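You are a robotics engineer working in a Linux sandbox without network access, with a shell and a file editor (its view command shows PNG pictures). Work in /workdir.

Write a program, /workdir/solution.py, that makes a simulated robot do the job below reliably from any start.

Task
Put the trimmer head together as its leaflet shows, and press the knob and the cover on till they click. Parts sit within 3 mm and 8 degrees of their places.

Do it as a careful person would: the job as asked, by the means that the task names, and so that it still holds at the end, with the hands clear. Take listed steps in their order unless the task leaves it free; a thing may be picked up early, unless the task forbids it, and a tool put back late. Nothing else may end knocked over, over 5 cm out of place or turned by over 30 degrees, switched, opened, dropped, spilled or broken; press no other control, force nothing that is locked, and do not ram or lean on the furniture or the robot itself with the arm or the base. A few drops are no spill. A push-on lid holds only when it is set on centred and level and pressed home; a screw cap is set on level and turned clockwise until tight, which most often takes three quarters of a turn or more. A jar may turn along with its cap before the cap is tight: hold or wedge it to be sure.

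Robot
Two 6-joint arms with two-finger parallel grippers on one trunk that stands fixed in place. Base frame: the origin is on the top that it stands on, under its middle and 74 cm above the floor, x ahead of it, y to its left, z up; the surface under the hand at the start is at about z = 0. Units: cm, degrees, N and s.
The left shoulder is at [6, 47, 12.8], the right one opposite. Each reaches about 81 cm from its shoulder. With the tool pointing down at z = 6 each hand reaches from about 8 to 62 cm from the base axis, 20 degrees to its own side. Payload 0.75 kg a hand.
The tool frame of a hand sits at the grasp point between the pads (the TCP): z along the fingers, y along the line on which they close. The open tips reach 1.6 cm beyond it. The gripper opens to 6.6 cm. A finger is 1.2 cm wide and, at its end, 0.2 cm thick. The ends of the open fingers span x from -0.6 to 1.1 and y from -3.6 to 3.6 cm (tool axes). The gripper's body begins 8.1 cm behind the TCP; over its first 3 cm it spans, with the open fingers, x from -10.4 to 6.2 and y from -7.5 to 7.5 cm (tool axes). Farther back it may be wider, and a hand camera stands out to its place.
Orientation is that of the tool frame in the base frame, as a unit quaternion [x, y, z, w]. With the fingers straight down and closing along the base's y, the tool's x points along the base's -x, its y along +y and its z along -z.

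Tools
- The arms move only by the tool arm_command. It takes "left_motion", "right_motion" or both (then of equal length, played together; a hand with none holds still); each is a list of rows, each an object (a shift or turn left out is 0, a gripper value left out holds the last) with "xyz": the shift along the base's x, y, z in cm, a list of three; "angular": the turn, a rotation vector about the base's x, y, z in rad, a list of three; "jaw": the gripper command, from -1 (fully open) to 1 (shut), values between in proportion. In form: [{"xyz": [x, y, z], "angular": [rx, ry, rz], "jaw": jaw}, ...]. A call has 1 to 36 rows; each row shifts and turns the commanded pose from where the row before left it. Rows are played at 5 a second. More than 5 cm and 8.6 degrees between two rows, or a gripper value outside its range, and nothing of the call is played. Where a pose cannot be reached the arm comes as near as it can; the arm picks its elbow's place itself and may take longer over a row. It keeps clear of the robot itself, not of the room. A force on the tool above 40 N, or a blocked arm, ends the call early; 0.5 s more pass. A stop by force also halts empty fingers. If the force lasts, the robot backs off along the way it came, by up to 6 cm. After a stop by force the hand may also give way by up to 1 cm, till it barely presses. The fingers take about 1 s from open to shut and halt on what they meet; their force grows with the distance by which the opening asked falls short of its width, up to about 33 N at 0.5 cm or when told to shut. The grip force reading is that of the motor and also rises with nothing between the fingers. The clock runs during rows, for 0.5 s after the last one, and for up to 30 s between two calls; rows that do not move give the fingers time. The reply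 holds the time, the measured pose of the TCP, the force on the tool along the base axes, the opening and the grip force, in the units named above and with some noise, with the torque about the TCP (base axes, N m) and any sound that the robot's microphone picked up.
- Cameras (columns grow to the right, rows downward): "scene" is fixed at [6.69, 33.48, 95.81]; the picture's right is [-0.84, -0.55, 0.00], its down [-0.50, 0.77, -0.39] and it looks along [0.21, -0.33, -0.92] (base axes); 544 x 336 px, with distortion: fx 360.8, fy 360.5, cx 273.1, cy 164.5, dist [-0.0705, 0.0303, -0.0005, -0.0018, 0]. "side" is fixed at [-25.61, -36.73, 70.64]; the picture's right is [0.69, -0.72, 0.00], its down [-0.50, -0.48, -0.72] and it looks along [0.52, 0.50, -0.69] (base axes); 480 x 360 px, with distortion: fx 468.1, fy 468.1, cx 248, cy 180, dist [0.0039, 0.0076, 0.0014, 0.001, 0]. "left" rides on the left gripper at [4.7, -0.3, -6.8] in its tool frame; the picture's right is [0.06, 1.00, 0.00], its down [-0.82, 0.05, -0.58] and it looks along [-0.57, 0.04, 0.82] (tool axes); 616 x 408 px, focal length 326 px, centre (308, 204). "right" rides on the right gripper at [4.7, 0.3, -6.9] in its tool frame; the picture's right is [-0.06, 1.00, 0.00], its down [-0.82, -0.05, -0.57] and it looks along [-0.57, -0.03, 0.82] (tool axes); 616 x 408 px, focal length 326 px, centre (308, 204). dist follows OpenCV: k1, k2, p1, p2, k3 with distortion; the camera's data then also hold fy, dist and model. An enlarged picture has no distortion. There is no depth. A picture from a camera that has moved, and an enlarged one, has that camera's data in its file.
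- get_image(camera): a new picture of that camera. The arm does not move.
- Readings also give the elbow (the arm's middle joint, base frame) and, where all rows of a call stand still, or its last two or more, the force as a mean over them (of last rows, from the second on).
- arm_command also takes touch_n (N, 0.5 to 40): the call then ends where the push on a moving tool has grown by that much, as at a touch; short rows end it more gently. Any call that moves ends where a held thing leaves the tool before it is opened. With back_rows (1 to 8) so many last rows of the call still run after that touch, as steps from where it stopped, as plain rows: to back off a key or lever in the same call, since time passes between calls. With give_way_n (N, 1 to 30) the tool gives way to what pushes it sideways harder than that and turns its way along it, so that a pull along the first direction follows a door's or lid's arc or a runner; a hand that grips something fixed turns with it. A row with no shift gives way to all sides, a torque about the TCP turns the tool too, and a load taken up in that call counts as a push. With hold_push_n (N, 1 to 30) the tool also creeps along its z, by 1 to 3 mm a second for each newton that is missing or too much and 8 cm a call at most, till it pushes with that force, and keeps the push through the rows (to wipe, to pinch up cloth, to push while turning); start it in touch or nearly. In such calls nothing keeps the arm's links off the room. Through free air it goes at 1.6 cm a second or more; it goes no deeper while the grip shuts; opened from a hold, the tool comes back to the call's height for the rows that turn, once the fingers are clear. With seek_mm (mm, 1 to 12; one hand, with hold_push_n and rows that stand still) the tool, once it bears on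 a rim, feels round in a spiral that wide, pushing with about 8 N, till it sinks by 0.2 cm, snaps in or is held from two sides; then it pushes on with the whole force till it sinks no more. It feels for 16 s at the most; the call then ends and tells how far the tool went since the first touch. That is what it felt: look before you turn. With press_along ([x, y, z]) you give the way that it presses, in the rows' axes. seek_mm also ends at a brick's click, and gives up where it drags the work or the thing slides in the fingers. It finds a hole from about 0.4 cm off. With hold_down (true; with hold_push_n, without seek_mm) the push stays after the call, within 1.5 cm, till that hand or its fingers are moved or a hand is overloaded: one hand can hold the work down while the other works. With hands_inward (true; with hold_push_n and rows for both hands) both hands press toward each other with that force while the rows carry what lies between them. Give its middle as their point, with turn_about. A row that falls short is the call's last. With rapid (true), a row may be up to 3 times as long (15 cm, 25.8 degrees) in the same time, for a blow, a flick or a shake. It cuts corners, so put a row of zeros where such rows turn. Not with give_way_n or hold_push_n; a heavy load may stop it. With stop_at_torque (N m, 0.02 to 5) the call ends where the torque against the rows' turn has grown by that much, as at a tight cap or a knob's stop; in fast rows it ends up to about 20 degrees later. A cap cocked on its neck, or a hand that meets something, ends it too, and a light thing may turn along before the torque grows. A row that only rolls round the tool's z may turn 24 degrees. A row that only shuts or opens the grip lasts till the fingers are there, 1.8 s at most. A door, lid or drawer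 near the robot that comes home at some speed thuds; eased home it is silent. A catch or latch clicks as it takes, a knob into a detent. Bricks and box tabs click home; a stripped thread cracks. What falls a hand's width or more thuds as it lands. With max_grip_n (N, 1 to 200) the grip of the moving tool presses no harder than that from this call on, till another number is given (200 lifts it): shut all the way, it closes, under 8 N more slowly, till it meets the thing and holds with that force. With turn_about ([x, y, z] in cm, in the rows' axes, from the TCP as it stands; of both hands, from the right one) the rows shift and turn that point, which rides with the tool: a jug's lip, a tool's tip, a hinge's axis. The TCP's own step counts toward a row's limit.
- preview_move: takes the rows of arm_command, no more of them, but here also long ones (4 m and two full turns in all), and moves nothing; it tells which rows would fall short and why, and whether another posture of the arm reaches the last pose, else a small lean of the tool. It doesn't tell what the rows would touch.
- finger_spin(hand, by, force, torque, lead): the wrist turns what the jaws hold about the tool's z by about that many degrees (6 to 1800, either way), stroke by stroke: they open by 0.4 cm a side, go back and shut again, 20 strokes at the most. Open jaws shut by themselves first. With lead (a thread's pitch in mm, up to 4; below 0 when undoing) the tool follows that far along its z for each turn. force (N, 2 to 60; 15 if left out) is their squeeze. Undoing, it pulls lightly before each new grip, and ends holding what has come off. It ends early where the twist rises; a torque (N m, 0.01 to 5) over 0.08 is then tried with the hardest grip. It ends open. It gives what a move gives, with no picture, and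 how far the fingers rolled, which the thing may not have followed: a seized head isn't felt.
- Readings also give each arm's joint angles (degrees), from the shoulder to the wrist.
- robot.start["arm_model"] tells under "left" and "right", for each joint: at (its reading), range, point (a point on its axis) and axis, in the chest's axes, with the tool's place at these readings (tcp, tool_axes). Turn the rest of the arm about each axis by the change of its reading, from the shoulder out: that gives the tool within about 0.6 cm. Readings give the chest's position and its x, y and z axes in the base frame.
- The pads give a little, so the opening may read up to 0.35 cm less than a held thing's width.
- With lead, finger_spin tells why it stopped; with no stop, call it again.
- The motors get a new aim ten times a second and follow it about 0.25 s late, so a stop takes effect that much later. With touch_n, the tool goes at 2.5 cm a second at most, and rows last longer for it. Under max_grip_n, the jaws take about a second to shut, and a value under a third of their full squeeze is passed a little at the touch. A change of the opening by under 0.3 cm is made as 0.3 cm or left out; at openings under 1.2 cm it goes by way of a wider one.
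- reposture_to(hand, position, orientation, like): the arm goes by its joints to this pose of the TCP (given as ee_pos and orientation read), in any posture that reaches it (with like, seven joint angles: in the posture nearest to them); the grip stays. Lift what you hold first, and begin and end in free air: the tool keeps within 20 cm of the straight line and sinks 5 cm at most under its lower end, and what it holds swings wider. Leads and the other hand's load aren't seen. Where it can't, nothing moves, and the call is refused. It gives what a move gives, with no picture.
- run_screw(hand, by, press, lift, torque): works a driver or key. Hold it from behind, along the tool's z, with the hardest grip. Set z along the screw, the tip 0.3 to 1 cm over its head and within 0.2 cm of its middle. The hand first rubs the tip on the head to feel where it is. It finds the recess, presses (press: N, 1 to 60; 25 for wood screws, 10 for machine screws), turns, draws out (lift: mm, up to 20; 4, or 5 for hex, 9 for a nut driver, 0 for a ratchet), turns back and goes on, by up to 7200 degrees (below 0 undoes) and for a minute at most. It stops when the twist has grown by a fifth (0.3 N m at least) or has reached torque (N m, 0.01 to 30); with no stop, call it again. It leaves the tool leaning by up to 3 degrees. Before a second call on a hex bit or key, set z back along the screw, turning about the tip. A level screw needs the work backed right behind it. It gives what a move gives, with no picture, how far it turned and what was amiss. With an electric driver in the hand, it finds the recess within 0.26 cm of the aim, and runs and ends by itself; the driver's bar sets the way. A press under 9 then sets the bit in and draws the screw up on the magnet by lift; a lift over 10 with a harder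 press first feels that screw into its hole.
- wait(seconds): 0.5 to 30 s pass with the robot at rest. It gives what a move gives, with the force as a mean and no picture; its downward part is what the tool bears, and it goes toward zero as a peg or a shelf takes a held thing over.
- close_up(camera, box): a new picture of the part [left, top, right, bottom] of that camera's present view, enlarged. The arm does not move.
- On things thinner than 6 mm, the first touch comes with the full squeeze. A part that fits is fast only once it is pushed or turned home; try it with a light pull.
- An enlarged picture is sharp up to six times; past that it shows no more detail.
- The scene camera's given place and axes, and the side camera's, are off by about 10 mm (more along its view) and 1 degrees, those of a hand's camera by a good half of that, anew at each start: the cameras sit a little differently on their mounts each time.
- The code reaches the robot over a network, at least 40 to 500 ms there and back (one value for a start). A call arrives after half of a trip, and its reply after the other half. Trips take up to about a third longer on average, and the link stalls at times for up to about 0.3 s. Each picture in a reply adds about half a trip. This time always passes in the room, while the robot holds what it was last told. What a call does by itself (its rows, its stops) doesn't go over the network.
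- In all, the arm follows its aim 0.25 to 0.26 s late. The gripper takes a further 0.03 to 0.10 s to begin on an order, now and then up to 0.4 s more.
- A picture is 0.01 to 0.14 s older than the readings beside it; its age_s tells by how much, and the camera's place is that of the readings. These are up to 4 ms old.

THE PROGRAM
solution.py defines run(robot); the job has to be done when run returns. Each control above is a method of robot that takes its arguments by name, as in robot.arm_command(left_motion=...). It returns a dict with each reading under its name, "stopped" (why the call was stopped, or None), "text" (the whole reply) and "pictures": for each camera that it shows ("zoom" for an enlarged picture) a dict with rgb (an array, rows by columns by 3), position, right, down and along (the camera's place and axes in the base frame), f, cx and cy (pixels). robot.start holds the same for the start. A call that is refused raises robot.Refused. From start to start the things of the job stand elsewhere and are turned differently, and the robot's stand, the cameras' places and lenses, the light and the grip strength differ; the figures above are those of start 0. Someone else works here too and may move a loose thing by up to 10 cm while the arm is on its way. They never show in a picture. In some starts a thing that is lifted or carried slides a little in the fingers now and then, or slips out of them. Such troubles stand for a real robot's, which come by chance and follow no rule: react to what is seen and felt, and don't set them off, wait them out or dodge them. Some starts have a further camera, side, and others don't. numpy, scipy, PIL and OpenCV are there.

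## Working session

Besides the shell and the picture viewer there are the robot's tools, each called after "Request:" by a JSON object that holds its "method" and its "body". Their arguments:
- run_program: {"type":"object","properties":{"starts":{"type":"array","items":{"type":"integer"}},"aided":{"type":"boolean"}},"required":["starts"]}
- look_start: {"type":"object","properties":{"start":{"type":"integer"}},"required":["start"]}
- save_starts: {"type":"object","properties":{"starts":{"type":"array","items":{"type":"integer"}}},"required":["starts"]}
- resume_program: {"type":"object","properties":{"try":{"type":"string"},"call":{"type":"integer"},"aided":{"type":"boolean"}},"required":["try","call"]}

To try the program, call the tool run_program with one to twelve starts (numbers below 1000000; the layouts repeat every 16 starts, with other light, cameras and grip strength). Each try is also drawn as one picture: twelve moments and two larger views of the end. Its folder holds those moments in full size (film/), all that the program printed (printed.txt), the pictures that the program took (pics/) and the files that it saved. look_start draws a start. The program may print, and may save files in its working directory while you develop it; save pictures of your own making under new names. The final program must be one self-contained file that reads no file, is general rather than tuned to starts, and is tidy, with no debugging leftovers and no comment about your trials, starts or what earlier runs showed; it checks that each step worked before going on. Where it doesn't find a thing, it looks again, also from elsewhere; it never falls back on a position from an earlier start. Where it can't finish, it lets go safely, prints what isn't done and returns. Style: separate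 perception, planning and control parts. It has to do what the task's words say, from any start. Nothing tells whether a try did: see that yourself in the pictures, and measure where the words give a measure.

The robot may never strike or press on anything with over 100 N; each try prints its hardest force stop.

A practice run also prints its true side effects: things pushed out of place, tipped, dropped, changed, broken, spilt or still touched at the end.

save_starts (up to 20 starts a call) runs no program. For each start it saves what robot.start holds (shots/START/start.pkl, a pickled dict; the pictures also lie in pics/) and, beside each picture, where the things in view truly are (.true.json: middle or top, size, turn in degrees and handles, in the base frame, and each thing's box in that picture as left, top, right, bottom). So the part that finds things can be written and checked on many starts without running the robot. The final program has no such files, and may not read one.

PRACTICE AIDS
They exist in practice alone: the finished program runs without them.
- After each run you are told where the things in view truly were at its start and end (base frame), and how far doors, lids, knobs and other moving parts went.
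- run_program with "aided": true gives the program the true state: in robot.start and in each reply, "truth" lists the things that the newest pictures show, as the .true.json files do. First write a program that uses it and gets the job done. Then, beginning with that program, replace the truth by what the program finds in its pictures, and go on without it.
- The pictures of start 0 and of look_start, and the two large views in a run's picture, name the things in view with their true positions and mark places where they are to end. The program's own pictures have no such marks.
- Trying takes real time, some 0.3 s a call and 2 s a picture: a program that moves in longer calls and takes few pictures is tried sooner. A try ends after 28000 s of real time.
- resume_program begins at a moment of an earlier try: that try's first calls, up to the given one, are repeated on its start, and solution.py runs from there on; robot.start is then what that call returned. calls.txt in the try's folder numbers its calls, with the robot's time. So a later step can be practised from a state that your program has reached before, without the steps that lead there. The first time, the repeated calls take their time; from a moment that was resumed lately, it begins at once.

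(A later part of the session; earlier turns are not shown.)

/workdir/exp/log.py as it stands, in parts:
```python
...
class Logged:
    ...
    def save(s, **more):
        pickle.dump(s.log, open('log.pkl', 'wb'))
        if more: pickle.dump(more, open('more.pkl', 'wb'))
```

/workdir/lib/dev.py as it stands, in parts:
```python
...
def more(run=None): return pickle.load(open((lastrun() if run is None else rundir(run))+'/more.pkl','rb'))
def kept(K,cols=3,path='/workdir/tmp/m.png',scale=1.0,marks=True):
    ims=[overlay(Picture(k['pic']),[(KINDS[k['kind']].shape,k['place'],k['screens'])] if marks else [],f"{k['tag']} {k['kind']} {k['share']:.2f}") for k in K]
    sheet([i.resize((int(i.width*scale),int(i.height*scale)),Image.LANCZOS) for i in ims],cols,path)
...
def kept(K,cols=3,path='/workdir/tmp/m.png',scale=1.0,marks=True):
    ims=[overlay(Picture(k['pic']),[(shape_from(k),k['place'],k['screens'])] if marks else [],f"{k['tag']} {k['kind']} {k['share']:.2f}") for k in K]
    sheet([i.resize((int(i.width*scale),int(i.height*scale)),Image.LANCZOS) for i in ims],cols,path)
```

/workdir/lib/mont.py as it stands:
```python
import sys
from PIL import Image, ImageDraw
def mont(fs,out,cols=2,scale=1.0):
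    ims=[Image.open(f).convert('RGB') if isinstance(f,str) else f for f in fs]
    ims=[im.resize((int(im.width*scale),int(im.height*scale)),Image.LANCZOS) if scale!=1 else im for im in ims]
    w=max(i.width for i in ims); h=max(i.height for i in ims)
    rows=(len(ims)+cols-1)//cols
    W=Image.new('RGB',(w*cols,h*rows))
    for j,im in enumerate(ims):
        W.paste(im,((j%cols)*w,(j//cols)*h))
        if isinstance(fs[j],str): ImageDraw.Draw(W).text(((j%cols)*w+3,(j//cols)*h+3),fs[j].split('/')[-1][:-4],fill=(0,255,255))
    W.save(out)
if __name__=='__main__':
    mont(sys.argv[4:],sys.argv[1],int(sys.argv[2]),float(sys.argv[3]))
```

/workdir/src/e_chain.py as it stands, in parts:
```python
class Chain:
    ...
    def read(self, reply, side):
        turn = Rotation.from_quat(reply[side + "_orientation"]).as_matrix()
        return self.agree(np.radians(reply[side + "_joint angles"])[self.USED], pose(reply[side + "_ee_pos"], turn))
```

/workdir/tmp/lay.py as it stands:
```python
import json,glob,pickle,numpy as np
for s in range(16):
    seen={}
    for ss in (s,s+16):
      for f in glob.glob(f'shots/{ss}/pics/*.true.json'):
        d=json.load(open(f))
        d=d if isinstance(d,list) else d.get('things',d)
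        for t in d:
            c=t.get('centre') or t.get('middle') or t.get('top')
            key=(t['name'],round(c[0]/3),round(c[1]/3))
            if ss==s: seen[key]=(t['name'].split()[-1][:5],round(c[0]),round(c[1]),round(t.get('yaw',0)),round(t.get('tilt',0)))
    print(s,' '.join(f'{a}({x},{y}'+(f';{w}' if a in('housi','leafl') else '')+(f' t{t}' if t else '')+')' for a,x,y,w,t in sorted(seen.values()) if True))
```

```bash
cd /workdir && cat src/k_job.py exp/dbg.py lib/dev.py lib/ed.py show.py
```

```text
class Job:
    """Puts the trimmer head together step by step, and takes up a step again when it goes wrong."""

    PECKS = [(0, 0), (0, 0), (0, 0.06), (0, -0.06), (0.06, 0), (-0.06, 0), (0.05, 0.1), (-0.05, -0.1), (-0.1, 0.05), (0.1, -0.05)]
    PUSHES = (8, 14, 19, 24, 28, 32)
    GRIP, PATIENCE = 15, 24

    def __init__(self, robot):
        self.robot, self.scout = robot, Scout(robot)
        self.arms, self.bench, self.planner = self.scout.arms, self.scout.bench, self.scout.planner

    def run(self):
        self.scout.prepare()
        for _ in range(self.PATIENCE if self.scout.calibrated else 0):
            try:
                while self.bench.steps_left():
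                    self.advance()
                break
            except Setback as setback:
                print("Setback:", setback)
                self.recover()
        for arm in self.arms:
            self.scout.park(arm)
        left = [kind.name for kind, _ in self.bench.steps_left()]
        print("Not fitted: " + ", ".join(left) if left else "The trimmer head is together.")

    def advance(self):
        """Fits the next part, or moves it or the housing to where it can be fitted."""
        bench, planner = self.bench, self.planner
        if bench.missing:
            self.scout.seek()
        kind, seat = bench.steps_left()[0]
        if bench.housing.rest is None or not bench.loose(kind):
            raise Setback(f"the {kind.name} or the housing is nowhere to be seen")
        fitters, most = planner.fitters(kind, seat)
        if not fitters:
            part, seat, fitters = bench.housing, None, self.arms
        else:
            part = min(bench.loose(kind), key=lambda part: min(norm(part.last - arm.chain.shoulder) for arm in fitters))
        route = next(planner.routes(part, seat, fitters, most), None)
        if route is None or not route[3]:
            self.scout.overview()
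            route = next(planner.routes(part, seat, fitters, most), None)
        if route is None:
            part.rest = None
            raise Setback(f"there is no way to take the {part.kind.name}")
        arm, grasp, tool, direct = route
        self.take(arm, part, grasp, tool)
        if direct:
            self.check(arm, part, self.fit(arm, seat))
        else:
            self.put(arm, planner.staging(arm, part, arm.load.hold, grasp.opening, fitters))

    def take(self, arm, part, grasp, tool):
        """Grasps a loose part and lifts it."""
        def look(doubt):
            if not self.scout.measure(Sight(arm), part, doubt):
                part.rest = None
                raise Setback(f"the {kind.name} is not where it was")
            return min((part.rest @ alike @ inv(grasp.hold) for alike in kind.alike), key=lambda other: norm(gap(tool, other)))

        kind = part.kind
        clear = apply(part.rest, kind.hull)[:, 2].max() + 1.0 - apply(tool, TIP)[2]
        for back in (7, 4, 2):
            far = raised(tool, clear) @ pose(-back * UP)
            if np.isfinite(self.planner.cost(arm, far, hand_hull(WIDEST), part, room=1.0)):
                self.scout.move(arm, far, WIDEST)
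                tool = look(1.5)
                break
        self.scout.move(arm, raised(tool, clear), grasp.opening, pace=2.0)
        arm.settle(raised(tool, clear), within=0.15)
        tool = look(0.8)
        arm.go(tool, 0.7)
        arm.settle(tool)
        look(0.4)
        arm.jaws(0, self.GRIP)
        if abs(arm.opening - grasp.width + 0.1) > 0.35 or not self.scout.measure(Sight(arm), part, 0.5):
            part.rest = None
            raise Setback(f"the {kind.name} is not in the fingers as it should be")
        arm.load, part.rest = Load(part, inv(arm.tool) @ part.rest, arm.opening), None
        arm.go(raised(arm.tool, 1.5), 0.8)

    def watch(self, arm, doubt=None):
        """Looks at what the hand holds and, given how far off it may be, at the housing."""
        sight, housing = Sight(arm), self.bench.housing
        if not self.scout.measure_hold(sight, arm.load):
            raise Setback(f"the {arm.load.part.kind.name} is not seen in the fingers")
        if doubt and not self.scout.measure(sight, housing, doubt, arm.load):
            housing.rest = None
            raise Setback("the housing is not where it was")

    def fit(self, arm, seat):
        """Sets the held part into the housing and lets go; gives its pose there."""
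        def goal(rise, turn=0.0, shift=(0, 0)):
            return self.bench.housing.rest @ pose((*shift, rise)) @ seat @ upright(0, 0, 0, turn) @ inv(load.hold)

        def height():
            return (arm.tool @ load.hold)[2, 3] - seat[2, 3]

        def sink(shift):
            turns, free = list(kind.turns), True
            while turns:
                before = height()
                if free:
                    arm.go(goal(max(before - 0.45, -0.2), turns[0], shift), 0.15, free=False)
                else:
                    arm.press(goal(before, turns[0], shift), load.hold[:3, 3], 3.5)
                if height() < 0.25:
                    return turns[0]
                free = before - height() > 0.15
                turns = turns if free else turns[1:]
            return None

        load, kind, first = arm.load, arm.load.part.kind, arm.load.part.kind.turns[0]
        seat = self.planner.seating(arm, kind, load.hold, load.width, seat)[1]
        if seat is None:
            raise Setback(f"the {kind.name} can't be fitted as it is held")
        self.scout.move(arm, goal(kind.entry + 2.5, first), pace=2.5)
        self.watch(arm, 1.2)
        for shift in self.PECKS:
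            arm.go(goal(kind.entry + 0.7, first), 0.6)
            arm.settle(goal(kind.entry + 0.7, first), load.hold[:3, 3])
            self.watch(arm, 0.5)
            arm.go(goal(kind.entry + 0.25, first, shift), 0.3)
            arm.settle(goal(kind.entry + 0.25, first, shift), load.hold[:3, 3], 0.04, 0.15, 10)
            turn = sink(shift)
            if turn is not None:
                self.watch(arm, 0.5)
                if height() < 0.35 and self.push_home(arm, lambda: goal(height(), turn)):
                    self.let_go(arm)
                    return seat @ upright(0, 0, 0, turn)
            arm.go(raised(arm.tool, kind.entry + 0.5 - height()), 0.4, free=False)
        raise Setback(f"the {kind.name} does not go in")

    def push_home(self, arm, here):
        """Presses the held part down, a snap fit till it clicks; tells whether that worked."""
        load, heard = arm.load, len(arm.sounds)
        if load.part.kind.clicks:
            arm.jaws(0)
        for force in self.PUSHES if load.part.kind.clicks else (3,):
            arm.press(here(), load.hold[:3, 3], force)
            if len(arm.sounds) > heard:
                break
        arm.press(here(), load.hold[:3, 3], 0)
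        return len(arm.sounds) > heard or not load.part.kind.clicks

    def let_go(self, arm):
        load, arm.load = arm.load, None
        place = arm.tool @ load.hold
        load.part.last = apply(place, load.part.kind.middle)
        arm.jaws(min(load.width + 1.4, WIDEST))
        arm.go(raised(arm.tool, apply(place, load.part.kind.hull)[:, 2].max() + 1.2 - apply(arm.tool, TIP)[2]), 1.0)

    def put(self, arm, place):
        """Stands the held part on the bench."""
        load = arm.load
        if place is None:
            raise Setback(f"there is no place for the {load.part.kind.name}")
        self.scout.move(arm, raised(place, 1.5) @ inv(load.hold), pace=2.5)
        self.scout.measure_hold(Sight(arm), load)
        arm.go(raised(place, 0.4) @ inv(load.hold), 0.5)
        arm.go(raised(place, -0.25) @ inv(load.hold), 0.2, free=False)
        load.part.lies(upright(*(arm.tool @ load.hold)[:2, 3], 0, yaw_of(place)))
        self.let_go(arm)

    def check(self, arm, part, seat):
        """Looks whether a part sits in its seat."""
        bench, housing, kind = self.bench, self.bench.housing, part.kind
        sight = self.scout.look_at(housing.last, (21, 25, 30), [arm], slant=15 * DEG)
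        part.seat = seat
        if self.scout.measure(sight, housing, 1.2, any_turn=True):
            guess = housing.rest @ seat
            fit = sight.find(kind, [guess], 0.1, SEATED, bench.around(housing.last, part))
            off = untwist(inv(guess) @ fit.found)
            print("  check", kind.name, round(fit.share, 2), off[:3], off[3:] / DEG)
            if fit.share > SURE - 0.1 and np.abs(off[:3]).max() < 0.3 and norm(off[3:5]) < 7 * DEG:
                return
        part.seat = None
        raise Setback(f"the {kind.name} is not in its seat")

    def recover(self):
        for arm in self.arms:
            if arm.load:
                arm.go(raised(arm.tool, 3), 1.0)
                self.put(arm, arm.load.origin)
            else:
                arm.go(raised(arm.tool, 3), 1.0)


def run(robot):
    Job(robot).run()


import time, traceback
LIMIT = 1000; KEEP = []; CALLS = {'depth': 0}
def _wrap(cls, name, show):
    f = getattr(cls, name)
    def g(self, *a, **k):
        r = f(self, *a, **k); show(self, r, *a, **k); return r
    setattr(cls, name, g)
def _note(*a): print(f'[{len(LOG.log)}]', *a, file=NOTES); NOTES.flush()
def _find(s, fit, kind, guesses, doubt, spread, others=(), shape=None, picture=None, any_turn=False):
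    p = fit.picture; d = gap(guesses[0], fit.found)
    nm = [k for k in ('RESTING', 'PROPPED', 'UNKNOWN', 'HELD', 'SEATED') if globals()[k] is spread]
    _note(f'  find#{len(KEEP)} {s.side[0]} {kind.name} {nm[0][:4] if nm else ""} {fit.share:.2f} n{fit.count} at', fit.found[:3, 3], f'yaw {yaw_of(fit.found)/DEG:.1f} d', d[:3], (d[3:] / DEG).round(1))
    KEEP.append(dict(tag=str(len(KEEP)), kind=kind.name, shape=None if shape is None or shape is kind.shape else vars(shape), pic=dict(rgb=p.rgb, f=p.focal[0], cx=p.centre[0] + .5, cy=p.centre[1] + .5, position=np.zeros(3), right=[1, 0, 0], down=[0, 1, 0], along=[0, 0, 1]),
                     place=fit.place, eye=s.eye, screens=s.screens(others).astype(np.float32), share=fit.share, guesses=guesses, doubt=doubt, spread=spread, tool=s.tool))
_wrap(Sight, 'find', _find)
def _play(a, r, aims, opening=None, **o):
    if len(LOG.log) > LIMIT: raise RuntimeError('call limit')
    lo = '' if a.load is None else f' part {(a.tool @ a.load.hold)[:3, 3]} t{tilt_of(a.tool @ a.load.hold)/DEG:.1f} y{yaw_of(a.tool @ a.load.hold)/DEG:.1f}'
    _note(f'    {a.side[0]} {len(aims)}r tip', apply(a.tool, TIP), f'w{a.opening}', a.reply[a.side + '_contact_force'], lo, re.findall('heard.*', a.reply['text']) or '')
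_wrap(Arm, 'play', _play)
def _enter(cls, name):
    f = getattr(cls, name)
    def g(self, *a, **k):
        _note(name.upper(), *[getattr(x, 'side', None) or getattr(getattr(x, 'kind', None), 'name', '') for x in a], f'cpu {time.process_time():.0f}'); return f(self, *a, **k)
    setattr(cls, name, g)
for n in ('take', 'fit', 'put', 'check', 'recover', 'push_home', 'let_go'): _enter(Job, n)
for n in ('prepare', 'calibrate', 'measure_leaflet', 'seek', 'overview', 'scan'): _enter(Scout, n)
_fl = find_leaflet
def find_leaflet(charts):
    r = _fl(charts); _note('LEAFLET', None if r is None else (apply(r, (9.65, 0, 0))[:2], round(yaw_of(r) / DEG - 90, 1))); return r
_init = Setback.__init__
Setback.__init__ = lambda s, m: (_init(s, m), _note('SETBACK', m))[0]
def run(robot):
    global LOG, NOTES
    LOG = Logged(robot); NOTES = open('notes.txt', 'w'); job = Job(LOG)
    try: job.run()
    except Exception: print(traceback.format_exc()[-1500:])
    finally:
        print('calls', len(LOG.log), 'clock', job.arms[0].reply['clock'], 'cpu', round(time.process_time()), 'zeros', *[(a.calibration.zeros / DEG).round(1) for a in job.arms])
        LOG.save(keep=KEEP)
import sys,glob,pickle,json,os
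sys.path.insert(0,'/workdir/lib')
from PIL import Image, ImageDraw
from mont import mont
for f in sorted(glob.glob('/workdir/src/*.py')):
    exec(compile(open(f).read(),f,'exec'))
np.set_printoptions(precision=3,suppress=True,linewidth=170)
def overlay(pic,items,label='',crop=None,scale=1):
    im=Image.fromarray(pic.rgb)
    if scale!=1: im=im.resize((im.width*scale,im.height*scale),Image.BICUBIC)
    d=ImageDraw.Draw(im)
    for shape,place,screens in items:
        o=Outline(pic,shape,place,screens,spacing=5/scale)
        if not len(o): continue
        o.search(5); m,t=o.misses(place,1.2)
        for (u,v),w in zip((o.pixels+.5)*scale-.5,t):
            d.point([(round(u),round(v)),(round(u)+1,round(v))],fill=(0,255,0) if w>0.4 else (255,0,255))
    if crop is not None: im=im.crop([c*scale for c in crop]); d=ImageDraw.Draw(im)
    d.text((3,14),label,fill=(0,255,255))
    return im
def lastrun(): return sorted(glob.glob('/workdir/runs/*'))[-1]
def rundir(n): return glob.glob(f'/workdir/runs/{n:03d}_*')[0] if isinstance(n,int) else '/workdir/runs/'+n
def views(n):
    """groups of pictures taken from one spot in an experiment log"""
    L=pickle.load(open(rundir(n)+'/log.pkl','rb')); out=[]; st=None; cur=None; truth=None
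    for e in L:
        if 'left_ee_pos' in e['r']: st=e['r']; cur=None
        if e['name'] in('get_image','close_up'):
            cam=e['kw']['camera']; p=Picture(list(e['pics'].values())[0])
            if cur is None or cur['cam']!=cam:
                cur=dict(cam=cam,pics=[],st=st,tag=e.get('tag',''),start=L[0]['r'],truth=e['r'].get('truth')); out.append(cur)
            cur['pics'].append(p)
    return out
def bundle(make,params,items,free,rounds=(3,2,1.2,1.0,1.0),verbose=True):
    """items: dicts with pics, place, screens. Fits shape parameters and the poses."""
    params=dict(params); free=list(free); p0=np.array([params[k] for k in free])
    for sigma in rounds:
        cache={}
        def get(kw):
            key=str(kw)
            if key not in cache: cache[key]=(make(**params,**kw),[make(**{**params,k:params[k]+1e-3},**kw) for k in free])
            return cache[key]
        outs=[]
        for it in items:
            os_=[]
            for p in it['pics']:
                shape,shapes=get(getattr(p,'kw',{}))
                eye=inv(it['place'])[:3,3]; s0=shape.segments(eye); ds=[(s.segments(eye)-s0)/1e-3 for s in shapes]
                o=Outline(p,shape,it['place'],it.get('screens'),spacing=3)
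                if not len(o): continue
                o.search(3*sigma+2); o.base=o.points.copy()
                o.D=np.stack([d[o.index,0]*(1-o.share)+d[o.index,1]*o.share for d in ds],-1); os_.append(o)
            outs.append(os_)
        x=np.zeros(len(free)); n=len(free)
        for _ in range(12):
            N=n+6*len(items); H=np.eye(N)*1e-1; g=np.zeros(N); H[:n,:n]+=np.eye(n)*30; g[:n]+=30*(p0-np.array([params[k] for k in free])-x)
            for i,(it,os_) in enumerate(zip(items,outs)):
                idx=np.r_[np.arange(n),n+6*i+np.arange(6)]
                if 'spread' in it:
                    S=np.diag(1/np.array(it['spread'])**2); H[np.ix_(idx[n:],idx[n:])]+=S; g[idx[n:]]+=S@untwist(inv(it['place'])@it['prior'])
                for o in os_:
                    o.points=o.base+o.D@x
                    m,t=o.misses(it['place'],sigma); J=o.jacobian(it['place'])
                    J=np.column_stack([np.einsum('ij,ijk->ik',J[:,:3],o.D),J])
                    H[np.ix_(idx,idx)]+=(J.T*t)@J; g[idx]+=(J.T*t)@m
            d=np.linalg.solve(H,g)*1.3; x+=d[:n]
            for i,it in enumerate(items): it['place']=it['place']@twist(d[n+6*i:n+6*i+6])
        for k,v in zip(free,x): params[k]+=v
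    sd=np.sqrt(np.diag(np.linalg.inv(H)))[:n]
    for it,os_ in zip(items,outs):
        it['share']=np.concatenate([o.misses(it['place'],1.2)[1] for o in os_]).mean() if os_ else 0
    if verbose:
        print('  '.join(f'{k}={params[k]:.3f}({s*1000:.0f})' for k,s in zip(free,sd))); print('shares',np.round([it['share'] for it in items],2))
    return params
def plot(series,xl=None,yl=None,size=(380,280),title='',lines=False):
    im=Image.new('RGB',size,'white'); d=ImageDraw.Draw(im); X=np.concatenate([np.ravel(s[0]) for s in series]); Y=np.concatenate([np.ravel(s[1]) for s in series])
    xl=xl or (X.min(),X.max()+1e-9); yl=yl or (Y.min(),Y.max()+1e-9)
    f=lambda x,y:(30+(x-xl[0])/(xl[1]-xl[0])*(size[0]-40),size[1]-20-(y-yl[0])/(yl[1]-yl[0])*(size[1]-35))
    def ticks(l):
        s=10**np.floor(np.log10((l[1]-l[0])/4)); s*=[k for k in(1,2,5,10) if (l[1]-l[0])/(s*k)<=9][0]; return np.arange(np.ceil(l[0]/s)*s,l[1],s)
    for t in ticks(xl): d.line([f(t,yl[0]),f(t,yl[1])],fill=(120,)*3 if abs(t)<1e-9 else (220,)*3); d.text((f(t,yl[0])[0]-8,size[1]-16),'%.3g'%round(t,6),fill='black')
    for t in ticks(yl): d.line([f(xl[0],t),f(xl[1],t)],fill=(120,)*3 if abs(t)<1e-9 else (220,)*3); d.text((1,f(0,t)[1]-5),'%.3g'%round(t,6),fill='black')
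    for s,c in zip(series,['red','green','blue','orange','purple','black','cyan']*9):
        P=[f(x,y) for x,y in zip(np.ravel(s[0]),np.ravel(s[1]))]
        if lines: d.line(P,fill=c)
        for u,v in P: d.ellipse([u-1,v-1,u+1,v+1],fill=c)
    d.text((40,1),title,fill='black'); return im
def sheet(ims,cols,path='/workdir/tmp/m.png'):
    w=max(i.width for i in ims); h=max(i.height for i in ims); out=Image.new('RGB',(w*cols,h*-(-len(ims)//cols)))
    for k,i in enumerate(ims): out.paste(i,(k%cols*w,k//cols*h))
    out.save(path)
KINDS={k.name:k for k in(HOUSING,EYELET,HUB,SPRING,SPOOL,KNOB,COVER)}
def aspic(rgb,f,c): return Picture(dict(rgb=rgb,f=f,cx=c[0],cy=c[1],position=np.zeros(3),right=[1,0,0],down=[0,1,0],along=[0,0,1]))
def more(run=None): return pickle.load(open((lastrun() if run is None else rundir(run))+'/more.pkl','rb'))
def kept(K,cols=3,path='/workdir/tmp/m.png',scale=1.0,marks=True):
    ims=[overlay(Picture(k['pic']),[(KINDS[k['kind']].shape,k['place'],k['screens'])] if marks else [],f"{k['tag']} {k['kind']} {k['share']:.2f}") for k in K]
    sheet([i.resize((int(i.width*scale),int(i.height*scale)),Image.LANCZOS) for i in ims],cols,path)
def shape_from(k):
    if k.get('shape') is None: return KINDS[k['kind']].shape
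    s=Shape(); vars(s).update(k['shape']); return s
def kept(K,cols=3,path='/workdir/tmp/m.png',scale=1.0,marks=True):
    ims=[overlay(Picture(k['pic']),[(shape_from(k),k['place'],k['screens'])] if marks else [],f"{k['tag']} {k['kind']} {k['share']:.2f}") for k in K]
    sheet([i.resize((int(i.width*scale),int(i.height*scale)),Image.LANCZOS) for i in ims],cols,path)
import os
os.chdir('/workdir')
def sub(path, old, new, count=1):
    path='src/'+path if not '/' in path else path
    s=open(path).read(); assert old in s, (path, old[:70]); open(path,'w').write(s.replace(old,new,count))
def between(path, a, b, new):
    path='src/'+path if not '/' in path else path
    s=open(path).read(); i=s.index(a); j=s.index(b,i) if b else len(s); open(path,'w').write(s[:i]+new+s[j:])
import sys
exec(open('/workdir/lib/dev.py').read())
K=more(int(sys.argv[1]))['keep']; idx=[int(a) for a in sys.argv[2:] if a.lstrip('-').isdigit()]
kept([K[i] for i in idx],min(3,len(idx)),scale=1.0 if len(idx)<=6 else 0.7,marks='raw' not in sys.argv)
```

```bash
cd /workdir && ls runs | tail -12 && ls runs/025_start4 && cat exp/log.py && python3 tmp/lay.py && tail -40 runs/025_start4/printed.txt
```

```text
016_start4
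017_start4
018_start8
019_start8
021_start8
022_start8
023_start8
024_start8
025_start0
025_start4
025_start7
025_start8
calls.txt
film
film.png
log.pkl
more.pkl
notes.txt
pics
printed.txt
solution.py


import pickle
np.set_printoptions(precision=2, suppress=True, linewidth=170)
class Logged:
    def __init__(s, robot):
        s._r = robot; s.start = robot.start; s.Refused = robot.Refused; s.tag = ''
        s.log = [dict(name='start', kw={}, r={k: v for k, v in robot.start.items() if k != 'pictures'}, pics=robot.start.get('pictures'), tag='')]
    def __getattr__(s, name):
        f = getattr(s._r, name)
        def call(**kw):
            r = f(**kw)
            s.log.append(dict(name=name, kw=kw, r={k: v for k, v in r.items() if k != 'pictures'}, pics=r.get('pictures') if name == 'get_image' and len(s.log) < 120 else None, tag=s.tag))
            return r
        return call
    def save(s, **more):
        pickle.dump(s.log, open('log.pkl', 'wb'))
        if more: pickle.dump(more, open('more.pkl', 'wb'))
0 cover(15,-13) eyele(17,15) eyele(39,20) housi(33,-2;-78) hub(23,3) knob(44,-11) leafl(61,-6;-98) spool(21,30) sprin(30,9)
1 cover(44,-20) eyele(44,12) eyele(48,16) housi(43,-3;-144) hub(26,27) knob(19,-10) leafl(65,3;-86) spool(15,8) sprin(26,12)
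2 cover(37,-4) eyele(17,12) eyele(37,15) housi(28,14;107) hub(9,10) knob(12,-4) leafl(60,16;-96) spool(24,32) sprin(39,19)
3 cover(38,-19) eyele(23,-9) eyele(36,5) housi(41,-5;178) hub(43,27) knob(42,-42) leafl(63,-5;-93) spool(27,18) sprin(49,7)
4 cover(53,-20) eyele(17,1) eyele(39,3) housi(29,-3;167) hub(38,-3) knob(18,-19) leafl(66,12;-79) spool(22,33) sprin(32,19)
5 cover(28,-16) eyele(7,34) eyele(21,30) housi(25,-1;-89) hub(15,13) knob(9,-4) leafl(53,9;-95) spool(31,20) sprin(23,10)
6 cover(27,-24 t4) eyele(15,10) eyele(23,-1) housi(32,13;171) hub(11,-2) knob(30,1) leafl(55,-6;-94) spool(23,28) sprin(10,6)
7 cover(29,-22 t5) eyele(17,10) eyele(22,23) housi(37,24;-48) hub(44,6) knob(32,2) leafl(59,-8;-83) spool(22,40) sprin(34,11)
8 cover(40,-14) eyele(24,12) eyele(33,29) housi(32,1;97) hub(22,-2) knob(27,-15) leafl(62,-4;-85) spool(42,18) sprin(22,5)
9 cover(3,-30) eyele(12,-17) eyele(25,23) housi(17,-6;37) hub(23,5) knob(20,-18) spool(8,18) spool(59,34) sprin(28,-21)
10 cover(25,-24 t3) eyele(20,10) eyele(39,28) housi(29,11;-78) hub(28,21) knob(39,-9) leafl(59,10;-96) spool(20,37) sprin(16,1)
11 cover(44,-18) eyele(11,30) eyele(36,27) housi(26,7;-32) hub(22,31) knob(21,-10) leafl(67,8;-84) spool(42,44) sprin(46,0)
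12 cover(50,-24) eyele(18,14) eyele(28,-11) housi(34,4;-91) hub(14,19) knob(12,-12) leafl(61,8;-72) spool(24,29) sprin(32,-6)
13 cover(36,-8 t10) eyele(33,11) eyele(36,31) housi(38,20;-102) hub(15,7) knob(25,24) leafl(63,24;-74) spool(24,34) sprin(39,4)
14 cover(27,-25 t2) eyele(17,-9) eyele(41,38) housi(33,-1;166) hub(18,8) knob(29,11) spool(37,26) sprin(31,36)
15 cover(6,-29) eyele(31,-10) eyele(34,-4) housi(17,-9;174) hub(11,21) knob(5,12) leafl(53,9;-76) spool(24,14) sprin(24,25)
  check eyelet 0.85 [-0.01 -0.02 -0.21] [0.4  0.15 0.23]
  check hub 0.82 [-0.02  0.   -0.08] [-0.27 -0.08 -0.  ]
  check spring 0.68 [ 0.09 -0.02 -0.41] [ 1.32 -3.54 -0.5 ]
Setback: the spring is not in its seat
Setback: there is no way to take the spring
Setback: there is no way to take the spring
Setback: the spring or the housing is nowhere to be seen
Setback: there is no way to take the spring
Setback: there is no way to take the spring
Setback: the spring or the housing is nowhere to be seen
Setback: the spring or the housing is nowhere to be seen
Setback: there is no way to take the spring
Setback: there is no way to take the spring
                                                                                                                                                        ~^^^^^^^^^^^^^^^
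  File "solution.py", line 1489, in seek
    for sight in self.sweep(self.bench.missing):
                 ~~~~~~~~~~^^^^^^^^^^^^^^^^^^^^
  File "solution.py", line 1413, in sweep
    sight = self.look_at(point, distances, slant=15 * DEG)
  File "solution.py", line 1383, in look_at
    self.move(arm, tool, WIDEST)
    ~~~~~~~~~^^^^^^^^^^^^^^^^^^^
  File "solution.py", line 1376, in move
    arm.travel(self.planner.way(arm, goal, arm.hull(opening), skip), pace, opening)
    ~~~~~~~~~~^^^^^^^^^^^^^^^^^^^^^^^^^^^^^^^^^^^^^^^^^^^^^^^^^^^^^^^^^^^^^^^^^^^^^
  File "solution.py", line 1312, in travel
    self.follow([angles for a, b in legs for angles in self.between(a, b, pace, easing=True)], opening, free)
    ~~~~~~~~~~~^^^^^^^^^^^^^^^^^^^^^^^^^^^^^^^^^^^^^^^^^^^^^^^^^^^^^^^^^^^^^^^^^^^^^^^^^^^^^^^^^^^^^^^^^^^^^^
  File "solution.py", line 1305, in follow
    self.play(aims + [aims[-1] + self.FLICK, aims[-1]], opening)
    ~~~~~~~~~^^^^^^^^^^^^^^^^^^^^^^^^^^^^^^^^^^^^^^^^^^^^^^^^^^^
  File "solution.py", line 1732, in g
    r = f(self, *a, **k); show(self, r, *a, **k); return r
                          ~~~~^^^^^^^^^^^^^^^^^^
  File "solution.py", line 1743, in _play
    if len(LOG.log) > LIMIT: raise RuntimeError('call limit')
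                             ^^^^^^^^^^^^^^^^^^^^^^^^^^^^^^^^
RuntimeError: call limit

calls 1002 clock 2310.0 cpu 469 zeros [-0.1  0.1  0.  -0.1 -0.5 -2.5] [-1.3 -0.5  0.6  4.4 -1.3 -1.8]
```

View /workdir/start0/pics/000_scene.png

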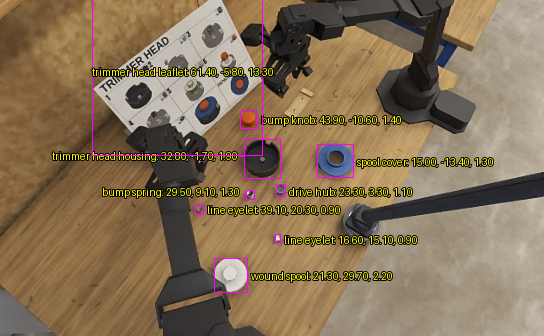

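```bash
cd /workdir && grep -n "spring\|SETBACK" runs/025_start4/notes.txt | sed -n 1,60p | cut -c1-200
```

```text
45:[59]   find#13 l spring REST 0.40 n513 at [38.52 -2.65 -0.03] yaw -32.9 d [ 0.02 -0.15 -0.03] [ -0.2  -0.1 -32.9]
48:[60]   find#16 l spring REST 0.24 n445 at [ 57.03 -20.97  -0.  ] yaw 176.1 d [-0.72 -0.47 -0.  ] [ -0.   -0.  176.1]
51:[60]   find#19 l spring PROP 0.26 n426 at [ 56.99 -21.51  -0.56] yaw 101.4 d [-0.76 -1.01 -0.96] [ 11.1   5.5 101.1]
54:[60]   find#22 l spring PROP 0.32 n263 at [ 55.56 -22.3    0.96] yaw 169.7 d [-0.89 -1.8  -0.03] [107.9  52.1  35.4]
57:[61]   find#25 l spring REST 0.30 n477 at [ 51.09 -15.16  -0.  ] yaw -101.2 d [-1.41  0.34 -0.  ] [   0.    -0.1 -101.2]
60:[61]   find#28 l spring PROP 0.31 n393 at [ 54.06 -17.94   0.84] yaw -101.2 d [ 1.56 -2.44  0.44] [  13.5   -7.7 -100.7]
63:[61]   find#31 l spring PROP 0.30 n453 at [ 51.62 -17.31   0.35] yaw -26.7 d [ 0.42 -1.81 -0.63] [-89.4 -94.4  55.2]
69:[65]   find#35 l spring REST 0.74 n433 at [31.85 19.18  0.  ] yaw -80.5 d [0.1  0.18 0.  ] [ -0.1  -0.2 -80.5]
72:[66]   find#38 l spring REST 0.17 n481 at [17.32 34.49  0.01] yaw 89.3 d [-0.68  0.99  0.01] [-0.   0.  89.3]
75:[66]   find#41 l spring PROP 0.18 n492 at [17.32 34.48  0.79] yaw 113.3 d [-0.68  0.98  0.39] [ -5.3   2.2 113.2]
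78:[66]   find#44 l spring PROP 0.22 n413 at [18.43 34.2   0.83] yaw 52.2 d [ 1.73  0.7  -0.16] [ -15.6 -140.3   92.5]
81:[67]   find#47 l spring REST 0.12 n459 at [25.63 32.3   0.  ] yaw 57.4 d [-0.62 -0.7   0.  ] [ 0.  -0.  57.4]
84:[67]   find#50 l spring PROP 0.16 n537 at [24.43 33.86  4.27] yaw 26.0 d [-1.82  0.86  3.87] [  0.3 -14.2  25.8]
87:[67]   find#53 l spring PROP 0.17 n446 at [23.68 34.01  1.7 ] yaw -87.1 d [-1.27  1.01  0.72] [-111.7  -36.9    9.3]
94:[72]   find#57 r spring REST 0.29 n484 at [39.51  2.82 -0.01] yaw 12.7 d [ 0.51 -0.93 -0.01] [ 0.1  0.  12.7]
150:[125] SETBACK there is no way to take the eyelet
159:[130]   find#76 r spring REST 0.25 n488 at [ 33.78 -20.72   0.  ] yaw -118.8 d [-0.47  1.03  0.  ] [   0.    -0.  -118.8]
162:[130]   find#79 r spring PROP 0.29 n437 at [ 33.96 -20.66   1.25] yaw -163.2 d [-0.29  1.09  0.85] [ -14.1   26.8 -160.6]
165:[130]   find#82 r spring PROP 0.32 n341 at [ 34.64 -21.72   0.13] yaw -36.1 d [ 1.69  0.03 -0.86] [-85.1 -96.5  34.9]
177:[141]   find#85 r spring REST 0.20 n518 at [ 35.04 -29.21  -0.  ] yaw -140.3 d [ 0.04 -0.21 -0.  ] [   0.     0.  -140.3]
180:[141]   find#88 r spring PROP 0.24 n481 at [ 34.87 -29.41   1.21] yaw -87.0 d [-0.13 -0.41  0.81] [ 14.8  -2.9 -86.5]
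183:[141]   find#91 r spring PROP 0.24 n494 at [ 34.76 -30.88   1.51] yaw -40.2 d [ 1.06 -1.88  0.53] [-96.4 -93.   44.1]
186:[144] SETBACK there is no way to take the eyelet
195:[149]   find#94 r spring REST 0.21 n487 at [ 34.84 -21.     0.01] yaw 132.0 d [1.09 0.75 0.01] [  0.1   0.2 132. ]
198:[149]   find#97 r spring PROP 0.23 n476 at [ 35.15 -21.25   0.95] yaw 112.3 d [1.4  0.5  0.55] [-11.3 -18.3 111.2]
201:[149]   find#100 r spring PROP 0.25 n447 at [ 35.17 -20.97  -1.35] yaw 91.4 d [ 2.72  0.78 -2.33] [ 6.8  3.1 84.9]
204:[150]   find#103 r spring REST 0.21 n470 at [ 32.87 -27.12  -0.02] yaw 88.4 d [-0.63 -0.87 -0.02] [-0.  -0.1 88.4]
207:[150]   find#106 r spring PROP 0.29 n535 at [ 32.85 -27.18   1.45] yaw 106.2 d [-0.65 -0.93  1.05] [ -3.  -15.2 105.6]
210:[150]   find#109 r spring PROP 0.23 n410 at [ 33.6  -27.16   0.7 ] yaw -10.2 d [ 1.4  -0.91 -0.29] [-11.   -6.5   0.1]
213:[153] SETBACK there is no way to take the eyelet
223:[159]   find#112 r spring REST 0.21 n476 at [ 32.99 -20.88   0.  ] yaw 117.5 d [-0.76  0.87  0.  ] [ -0.   -0.  117.5]
226:[159]   find#115 r spring PROP 0.27 n511 at [ 32.96 -20.78   1.08] yaw -174.3 d [-0.79  0.97  0.68] [  14.4   20.2 -172.6]
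229:[159]   find#118 r spring PROP 0.24 n400 at [ 32.02 -20.66   0.35] yaw 5.7 d [-0.43  1.09 -0.63] [ 7.  -6.5 -1.1]
232:[160]   find#121 r spring REST 0.21 n461 at [ 32.88 -27.13  -0.01] yaw 81.0 d [-0.62 -0.88 -0.01] [-0.  -0.1 81. ]
235:[160]   find#124 r spring PROP 0.25 n540 at [ 34.02 -27.47   3.9 ] yaw -138.6 d [ 0.52 -1.22  3.5 ] [  13.6    4.7 -138.1]
238:[160]   find#127 r spring PROP 0.23 n437 at [ 33.83 -27.01   0.18] yaw -7.3 d [ 1.63 -0.76 -0.81] [-5.6 -2.3 -1.8]
244:[166] SETBACK the eyelet is not where it was
253:[171]   find#131 r spring REST 0.22 n477 at [ 33.02 -20.87  -0.  ] yaw 176.5 d [-0.73  0.88 -0.  ] [ -0.1  -0.  176.5]
256:[171]   find#134 r spring PROP 0.26 n495 at [ 34.81 -21.75   2.31] yaw 140.0 d [1.06 0.   1.91] [-17.6 -17.  138.4]
259:[171]   find#137 r spring PROP 0.24 n396 at [ 32.06 -20.61   0.22] yaw 5.1 d [-0.39  1.14 -0.77] [ 6.1 -6.2 -0.7]
262:[172]   find#140 r spring REST 0.19 n442 at [ 35.01 -27.23  -0.  ] yaw 94.2 d [ 1.26 -0.98 -0.  ] [ 0.  -0.  94.2]
265:[172]   find#143 r spring PROP 0.28 n577 at [ 34.33 -27.46   3.47] yaw -139.3 d [ 0.58 -1.21  3.07] [  20.8    1.9 -138.2]
268:[172]   find#146 r spring PROP 0.23 n410 at [ 33.49 -27.22   1.36] yaw -4.3 d [ 1.04 -0.97  0.38] [-2.2 -8.3 -2.4]
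271:[175] SETBACK there is no way to take the eyelet
281:[181]   find#149 r spring REST 0.21 n485 at [ 34.83 -21.06   0.01] yaw 112.4 d [1.08 0.69 0.01] [  0.    0.2 112.4]
284:[181]   find#152 r spring PROP 0.26 n489 at [ 34.73 -21.79   2.17] yaw 47.6 d [ 0.98 -0.04  1.77] [ -3.1 -17.   47.2]
287:[181]   find#155 r spring PROP 0.24 n403 at [ 31.71 -20.72   1.24] yaw 127.3 d [-0.74  1.03  0.25] [129.1  -6.7   7.5]
290:[182]   find#158 r spring REST 0.21 n475 at [ 32.91 -27.11   0.01] yaw 118.2 d [-0.59 -0.86  0.01] [  0.1   0.  118.2]
293:[182]   find#161 r spring PROP 0.28 n531 at [ 32.86 -27.21   1.56] yaw 73.3 d [-0.64 -0.96  1.16] [ -0.5 -13.3  73. ]
296:[182]   find#164 r spring PROP 0.22 n407 at [ 33.54 -27.18   1.09] yaw -5.3 d [ 1.34 -0.93  0.1 ] [-3.9 -7.9 -1.8]
302:[188] SETBACK the eyelet is not where it was
311:[193]   find#168 r spring REST 0.20 n484 at [ 35.15 -21.1    0.  ] yaw 149.1 d [1.4  0.65 0.  ] [ -0.1  -0.2 149.1]
314:[193]   find#171 r spring PROP 0.26 n488 at [ 34.78 -21.76   2.21] yaw 175.2 d [ 1.03 -0.01  1.81] [-27.4 -10.1 172.9]
317:[193]   find#174 r spring PROP 0.22 n429 at [ 33.63 -20.83   0.5 ] yaw 131.6 d [ 1.18  0.92 -0.48] [122.7   6.8  10. ]
320:[194]   find#177 r spring REST 0.21 n467 at [ 32.9  -27.15   0.01] yaw 123.3 d [-0.6  -0.9   0.01] [  0.1  -0.2 123.3]
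323:[194]   find#180 r spring PROP 0.28 n566 at [ 32.85 -27.2    1.49] yaw 77.2 d [-0.65 -0.95  1.09] [ -1.  -13.2  76.9]
326:[194]   find#183 r spring PROP 0.23 n434 at [ 35.8  -27.41   2.1 ] yaw 177.1 d [ 3.6  -1.16  1.12] [ -5.1   2.3 175.7]
332:[200] SETBACK the eyelet is not where it was
342:[206]   find#187 r spring REST 0.20 n493 at [ 35.13 -20.93  -0.  ] yaw 170.9 d [ 1.38  0.82 -0.  ] [  0.1   0.2 170.9]
345:[206]   find#190 r spring PROP 0.26 n487 at [ 34.67 -21.9    2.69] yaw -167.4 d [ 0.92 -0.15  2.29] [  26.5   -1.4 -165.4]
```

```bash
cd /workdir && cat > show.py <<'EOF'
import sys
exec(open('/workdir/lib/dev.py').read())
run=sys.argv[1]; run=int(run) if run.isdigit() else run
K=more(run)['keep']; idx=[int(a) for a in sys.argv[2:] if a.lstrip('-').isdigit()]
kept([K[i] for i in idx],min(3,len(idx)),scale=1.0 if len(idx)<=6 else 0.7,marks='raw' not in sys.argv)
EOF
grep -n "TAKE l.* spring\|TAKE.*spring" runs/025_start4/notes.txt | head -3; awk '/TAKE.*spring/{f=1} f{print; n++} n>45{exit}' runs/025_start4/notes.txt | cut -c1-190
```

```text
544:[338] TAKE left spring   cpu 117
[338] TAKE left spring   cpu 117
[339]     r 25r tip [ 27.59 -47.02  26.63] w6.6 [4.0, 0.8, 3.2]  
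[340]     l 15r tip [31.86 19.06 10.6 ] w6.6 [-2.3, 3.7, 0.3]  
[342]   find#288 l spring REST 0.74 n474 at [31.96 19.37 -0.06] yaw -77.7 d [ 0.11  0.19 -0.06] [-0.2  0.1  2.7]
[343]     l 7r tip [31.88 19.43  3.55] w3.6 [0.4, -1.2, 2.4]  
[345]   find#289 l spring REST 0.74 n672 at [31.94 19.4  -0.04] yaw -71.2 d [-0.02  0.03 -0.04] [ 0.1 -0.1  6.6]
[346]     l 7r tip [31.83 19.47  0.99] w3.6 [-2.6, 2.4, 1.0]  
[347]     l 4r tip [31.9  19.39  1.  ] w3.6 [0.2, -0.4, -0.3]  
[349]   find#290 l spring REST 0.69 n822 at [31.97 19.39 -0.09] yaw -68.8 d [ 0.03 -0.01 -0.09] [-0.3 -0.4  2.4]
[350]     l 6r tip [31.99 19.34  1.02] w1.9 [2.9, -1.4, 0.2]  
[352]   find#291 l spring REST 0.69 n782 at [31.87 19.4  -0.07] yaw -70.3 d [-0.1   0.01 -0.07] [ 0.3 -0.  -1.5]
[353]     l 5r tip [32.03 19.25  2.64] w1.9 [1.6, -3.0, -3.4]  part [31.92 19.3   1.62] t0.5 y-70.3 
[353] FIT left  cpu 118
[354]     l 18r tip [28.53 -2.43  5.92] w1.9 [-2.6, 5.6, 0.6]  part [28.44 -2.33  4.9 ] t0.3 y-90.2 
[356]   find#292 l spring HELD 0.75 n726 at [28.49 -2.36  4.83] yaw -88.5 d [ 0.09  0.03 -0.05] [-0.8 -1.8  1.7]
[356]   find#293 l spring HELD 0.75 n726 at [28.49 -2.36  4.83] yaw -88.5 d [ 0.09  0.03 -0.05] [-0.8 -1.8  1.7]
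[356]   find#294 l housing REST 0.77 n366 at [28.65 -2.38  0.02] yaw 164.9 d [0.04 0.03 0.02] [-0.   0.   0.1]
[357]     l 6r tip [28.54 -2.57  4.34] w1.9 [-6.9, 12.7, -0.9]  part [28.51 -2.43  3.27] t0.0 y-90.0 
[358]     l 4r tip [28.72 -2.57  4.32] w1.9 [3.9, -8.8, 1.0]  part [28.69 -2.43  3.25] t0.4 y-90.0 
[360]   find#295 l spring HELD 0.77 n713 at [28.62 -2.49  3.13] yaw -87.9 d [-0.01 -0.01 -0.07] [1.1 1.1 2.1]
[360]   find#296 l spring HELD 0.77 n713 at [28.62 -2.49  3.13] yaw -87.9 d [-0.01 -0.01 -0.07] [1.1 1.1 2.1]
[360]   find#297 l housing REST 0.77 n426 at [28.63 -2.37  0.02] yaw 164.9 d [-0.02  0.01  0.02] [-0.   0.1 -0. ]
[361]     l 5r tip [28.72 -2.37  3.46] w1.9 [7.6, -13.8, 0.3]  part [28.7  -2.25  2.32] t0.4 y-89.8 
[362]     l 4r tip [28.66 -2.4   3.55] w1.9 [3.7, -6.6, -2.3]  part [28.64 -2.28  2.41] t0.3 y-90.0 
[363]     l 4r tip [28.65 -2.38  3.54] w1.9 [6.2, -14.5, -0.6]  part [28.62 -2.27  2.39] t0.3 y-90.2 
[364]     l 4r tip [28.68 -2.55  3.79] w1.9 [4.7, -8.7, 0.4]  part [28.66 -2.44  2.64] t0.2 y-90.4 
[365]     l 4r tip [28.62 -2.45  3.74] w1.9 [1.0, -4.4, -0.5]  part [28.6  -2.34  2.59] t0.2 y-90.3 
[366]     l 4r tip [28.56 -2.34  3.74] w1.9 [0.2, 1.1, -2.5]  part [28.53 -2.23  2.59] t0.5 y-89.7 
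[367]     l 4r tip [28.7  -2.4   3.75] w1.9 [3.1, -4.5, 0.4]  part [28.68 -2.29  2.61] t0.2 y-90.1 
[368]     l 4r tip [28.6  -2.43  4.02] w1.9 [-4.7, 9.4, -1.6]  part [28.58 -2.32  2.88] t0.4 y-90.0 
[369]     l 4r tip [28.68 -2.62  3.94] w1.9 [5.3, -9.2, 0.1]  part [28.66 -2.52  2.8 ] t0.4 y-90.2 
[370]     l 4r tip [28.65 -2.55  3.95] w1.9 [-0.5, -1.2, -0.6]  part [28.63 -2.44  2.81] t0.2 y-90.1 
[371]     l 4r tip [28.62 -2.46  4.08] w1.9 [-3.0, 5.0, -2.8]  part [28.59 -2.35  2.94] t0.3 y-90.1 
[372]     l 6r tip [28.6  -2.41  3.45] w1.9 [4.6, -9.5, 0.0]  part [28.58 -2.3   2.3 ] t0.2 y-90.1 
[373]     l 6r tip [28.71 -2.57  3.09] w1.9 [-0.1, 1.3, 2.1]  part [28.69 -2.47  1.94] t0.3 y-90.1 
[375]   find#298 l spring HELD 0.76 n707 at [28.63 -2.48  1.96] yaw -88.8 d [-0.02  0.02  0.03] [0.7 0.1 1.3]
[375]   find#299 l spring HELD 0.76 n707 at [28.63 -2.48  1.96] yaw -88.8 d [-0.02  0.02  0.03] [0.7 0.1 1.3]
[375]   find#300 l housing REST 0.75 n457 at [28.64 -2.37  0.04] yaw 164.7 d [0.01 0.   0.04] [ 0.1 -0.1 -0.2]
[375] PUSH_HOME left  cpu 122
[376]     l 4r tip [28.63 -2.37  2.8 ] w1.9 [-4.4, 7.9, 0.3]  part [28.61 -2.24  1.68] t0.5 y-90.6 
[377]     l 4r tip [28.66 -2.54  2.79] w1.9 [6.1, -11.7, 2.3]  part [28.64 -2.42  1.67] t0.3 y-90.7 
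[377] LET_GO left cpu 122
[378]     l 6r tip [28.64 -2.49  2.81] w3.3 [0.3, -1.9, -1.1]  
[379]     l 6r tip [28.68 -2.62  5.59] w3.3 [5.1, -10.4, -0.8]  
[379] CHECK left spring  cpu 122
[380]     l 6r tip [28.   -0.55 14.73] w6.6 [-0.8, -0.1, -3.4]  
```

```bash
cd /workdir && python3 show.py 025_start4 290 295 298 301 302 && python3 - <<'EOF'
exec(open('/workdir/lib/dev.py').read())
K=more('025_start4')['keep']
kept([K[i] for i in (290,295,298,301,302,302)],3)
a=Image.open('tmp/m.png'); a.paste(Image.fromarray(K[302]['pic']['rgb']),(616*2,408)); a.save('tmp/m.png')
EOF
```

```text
(no output)
```

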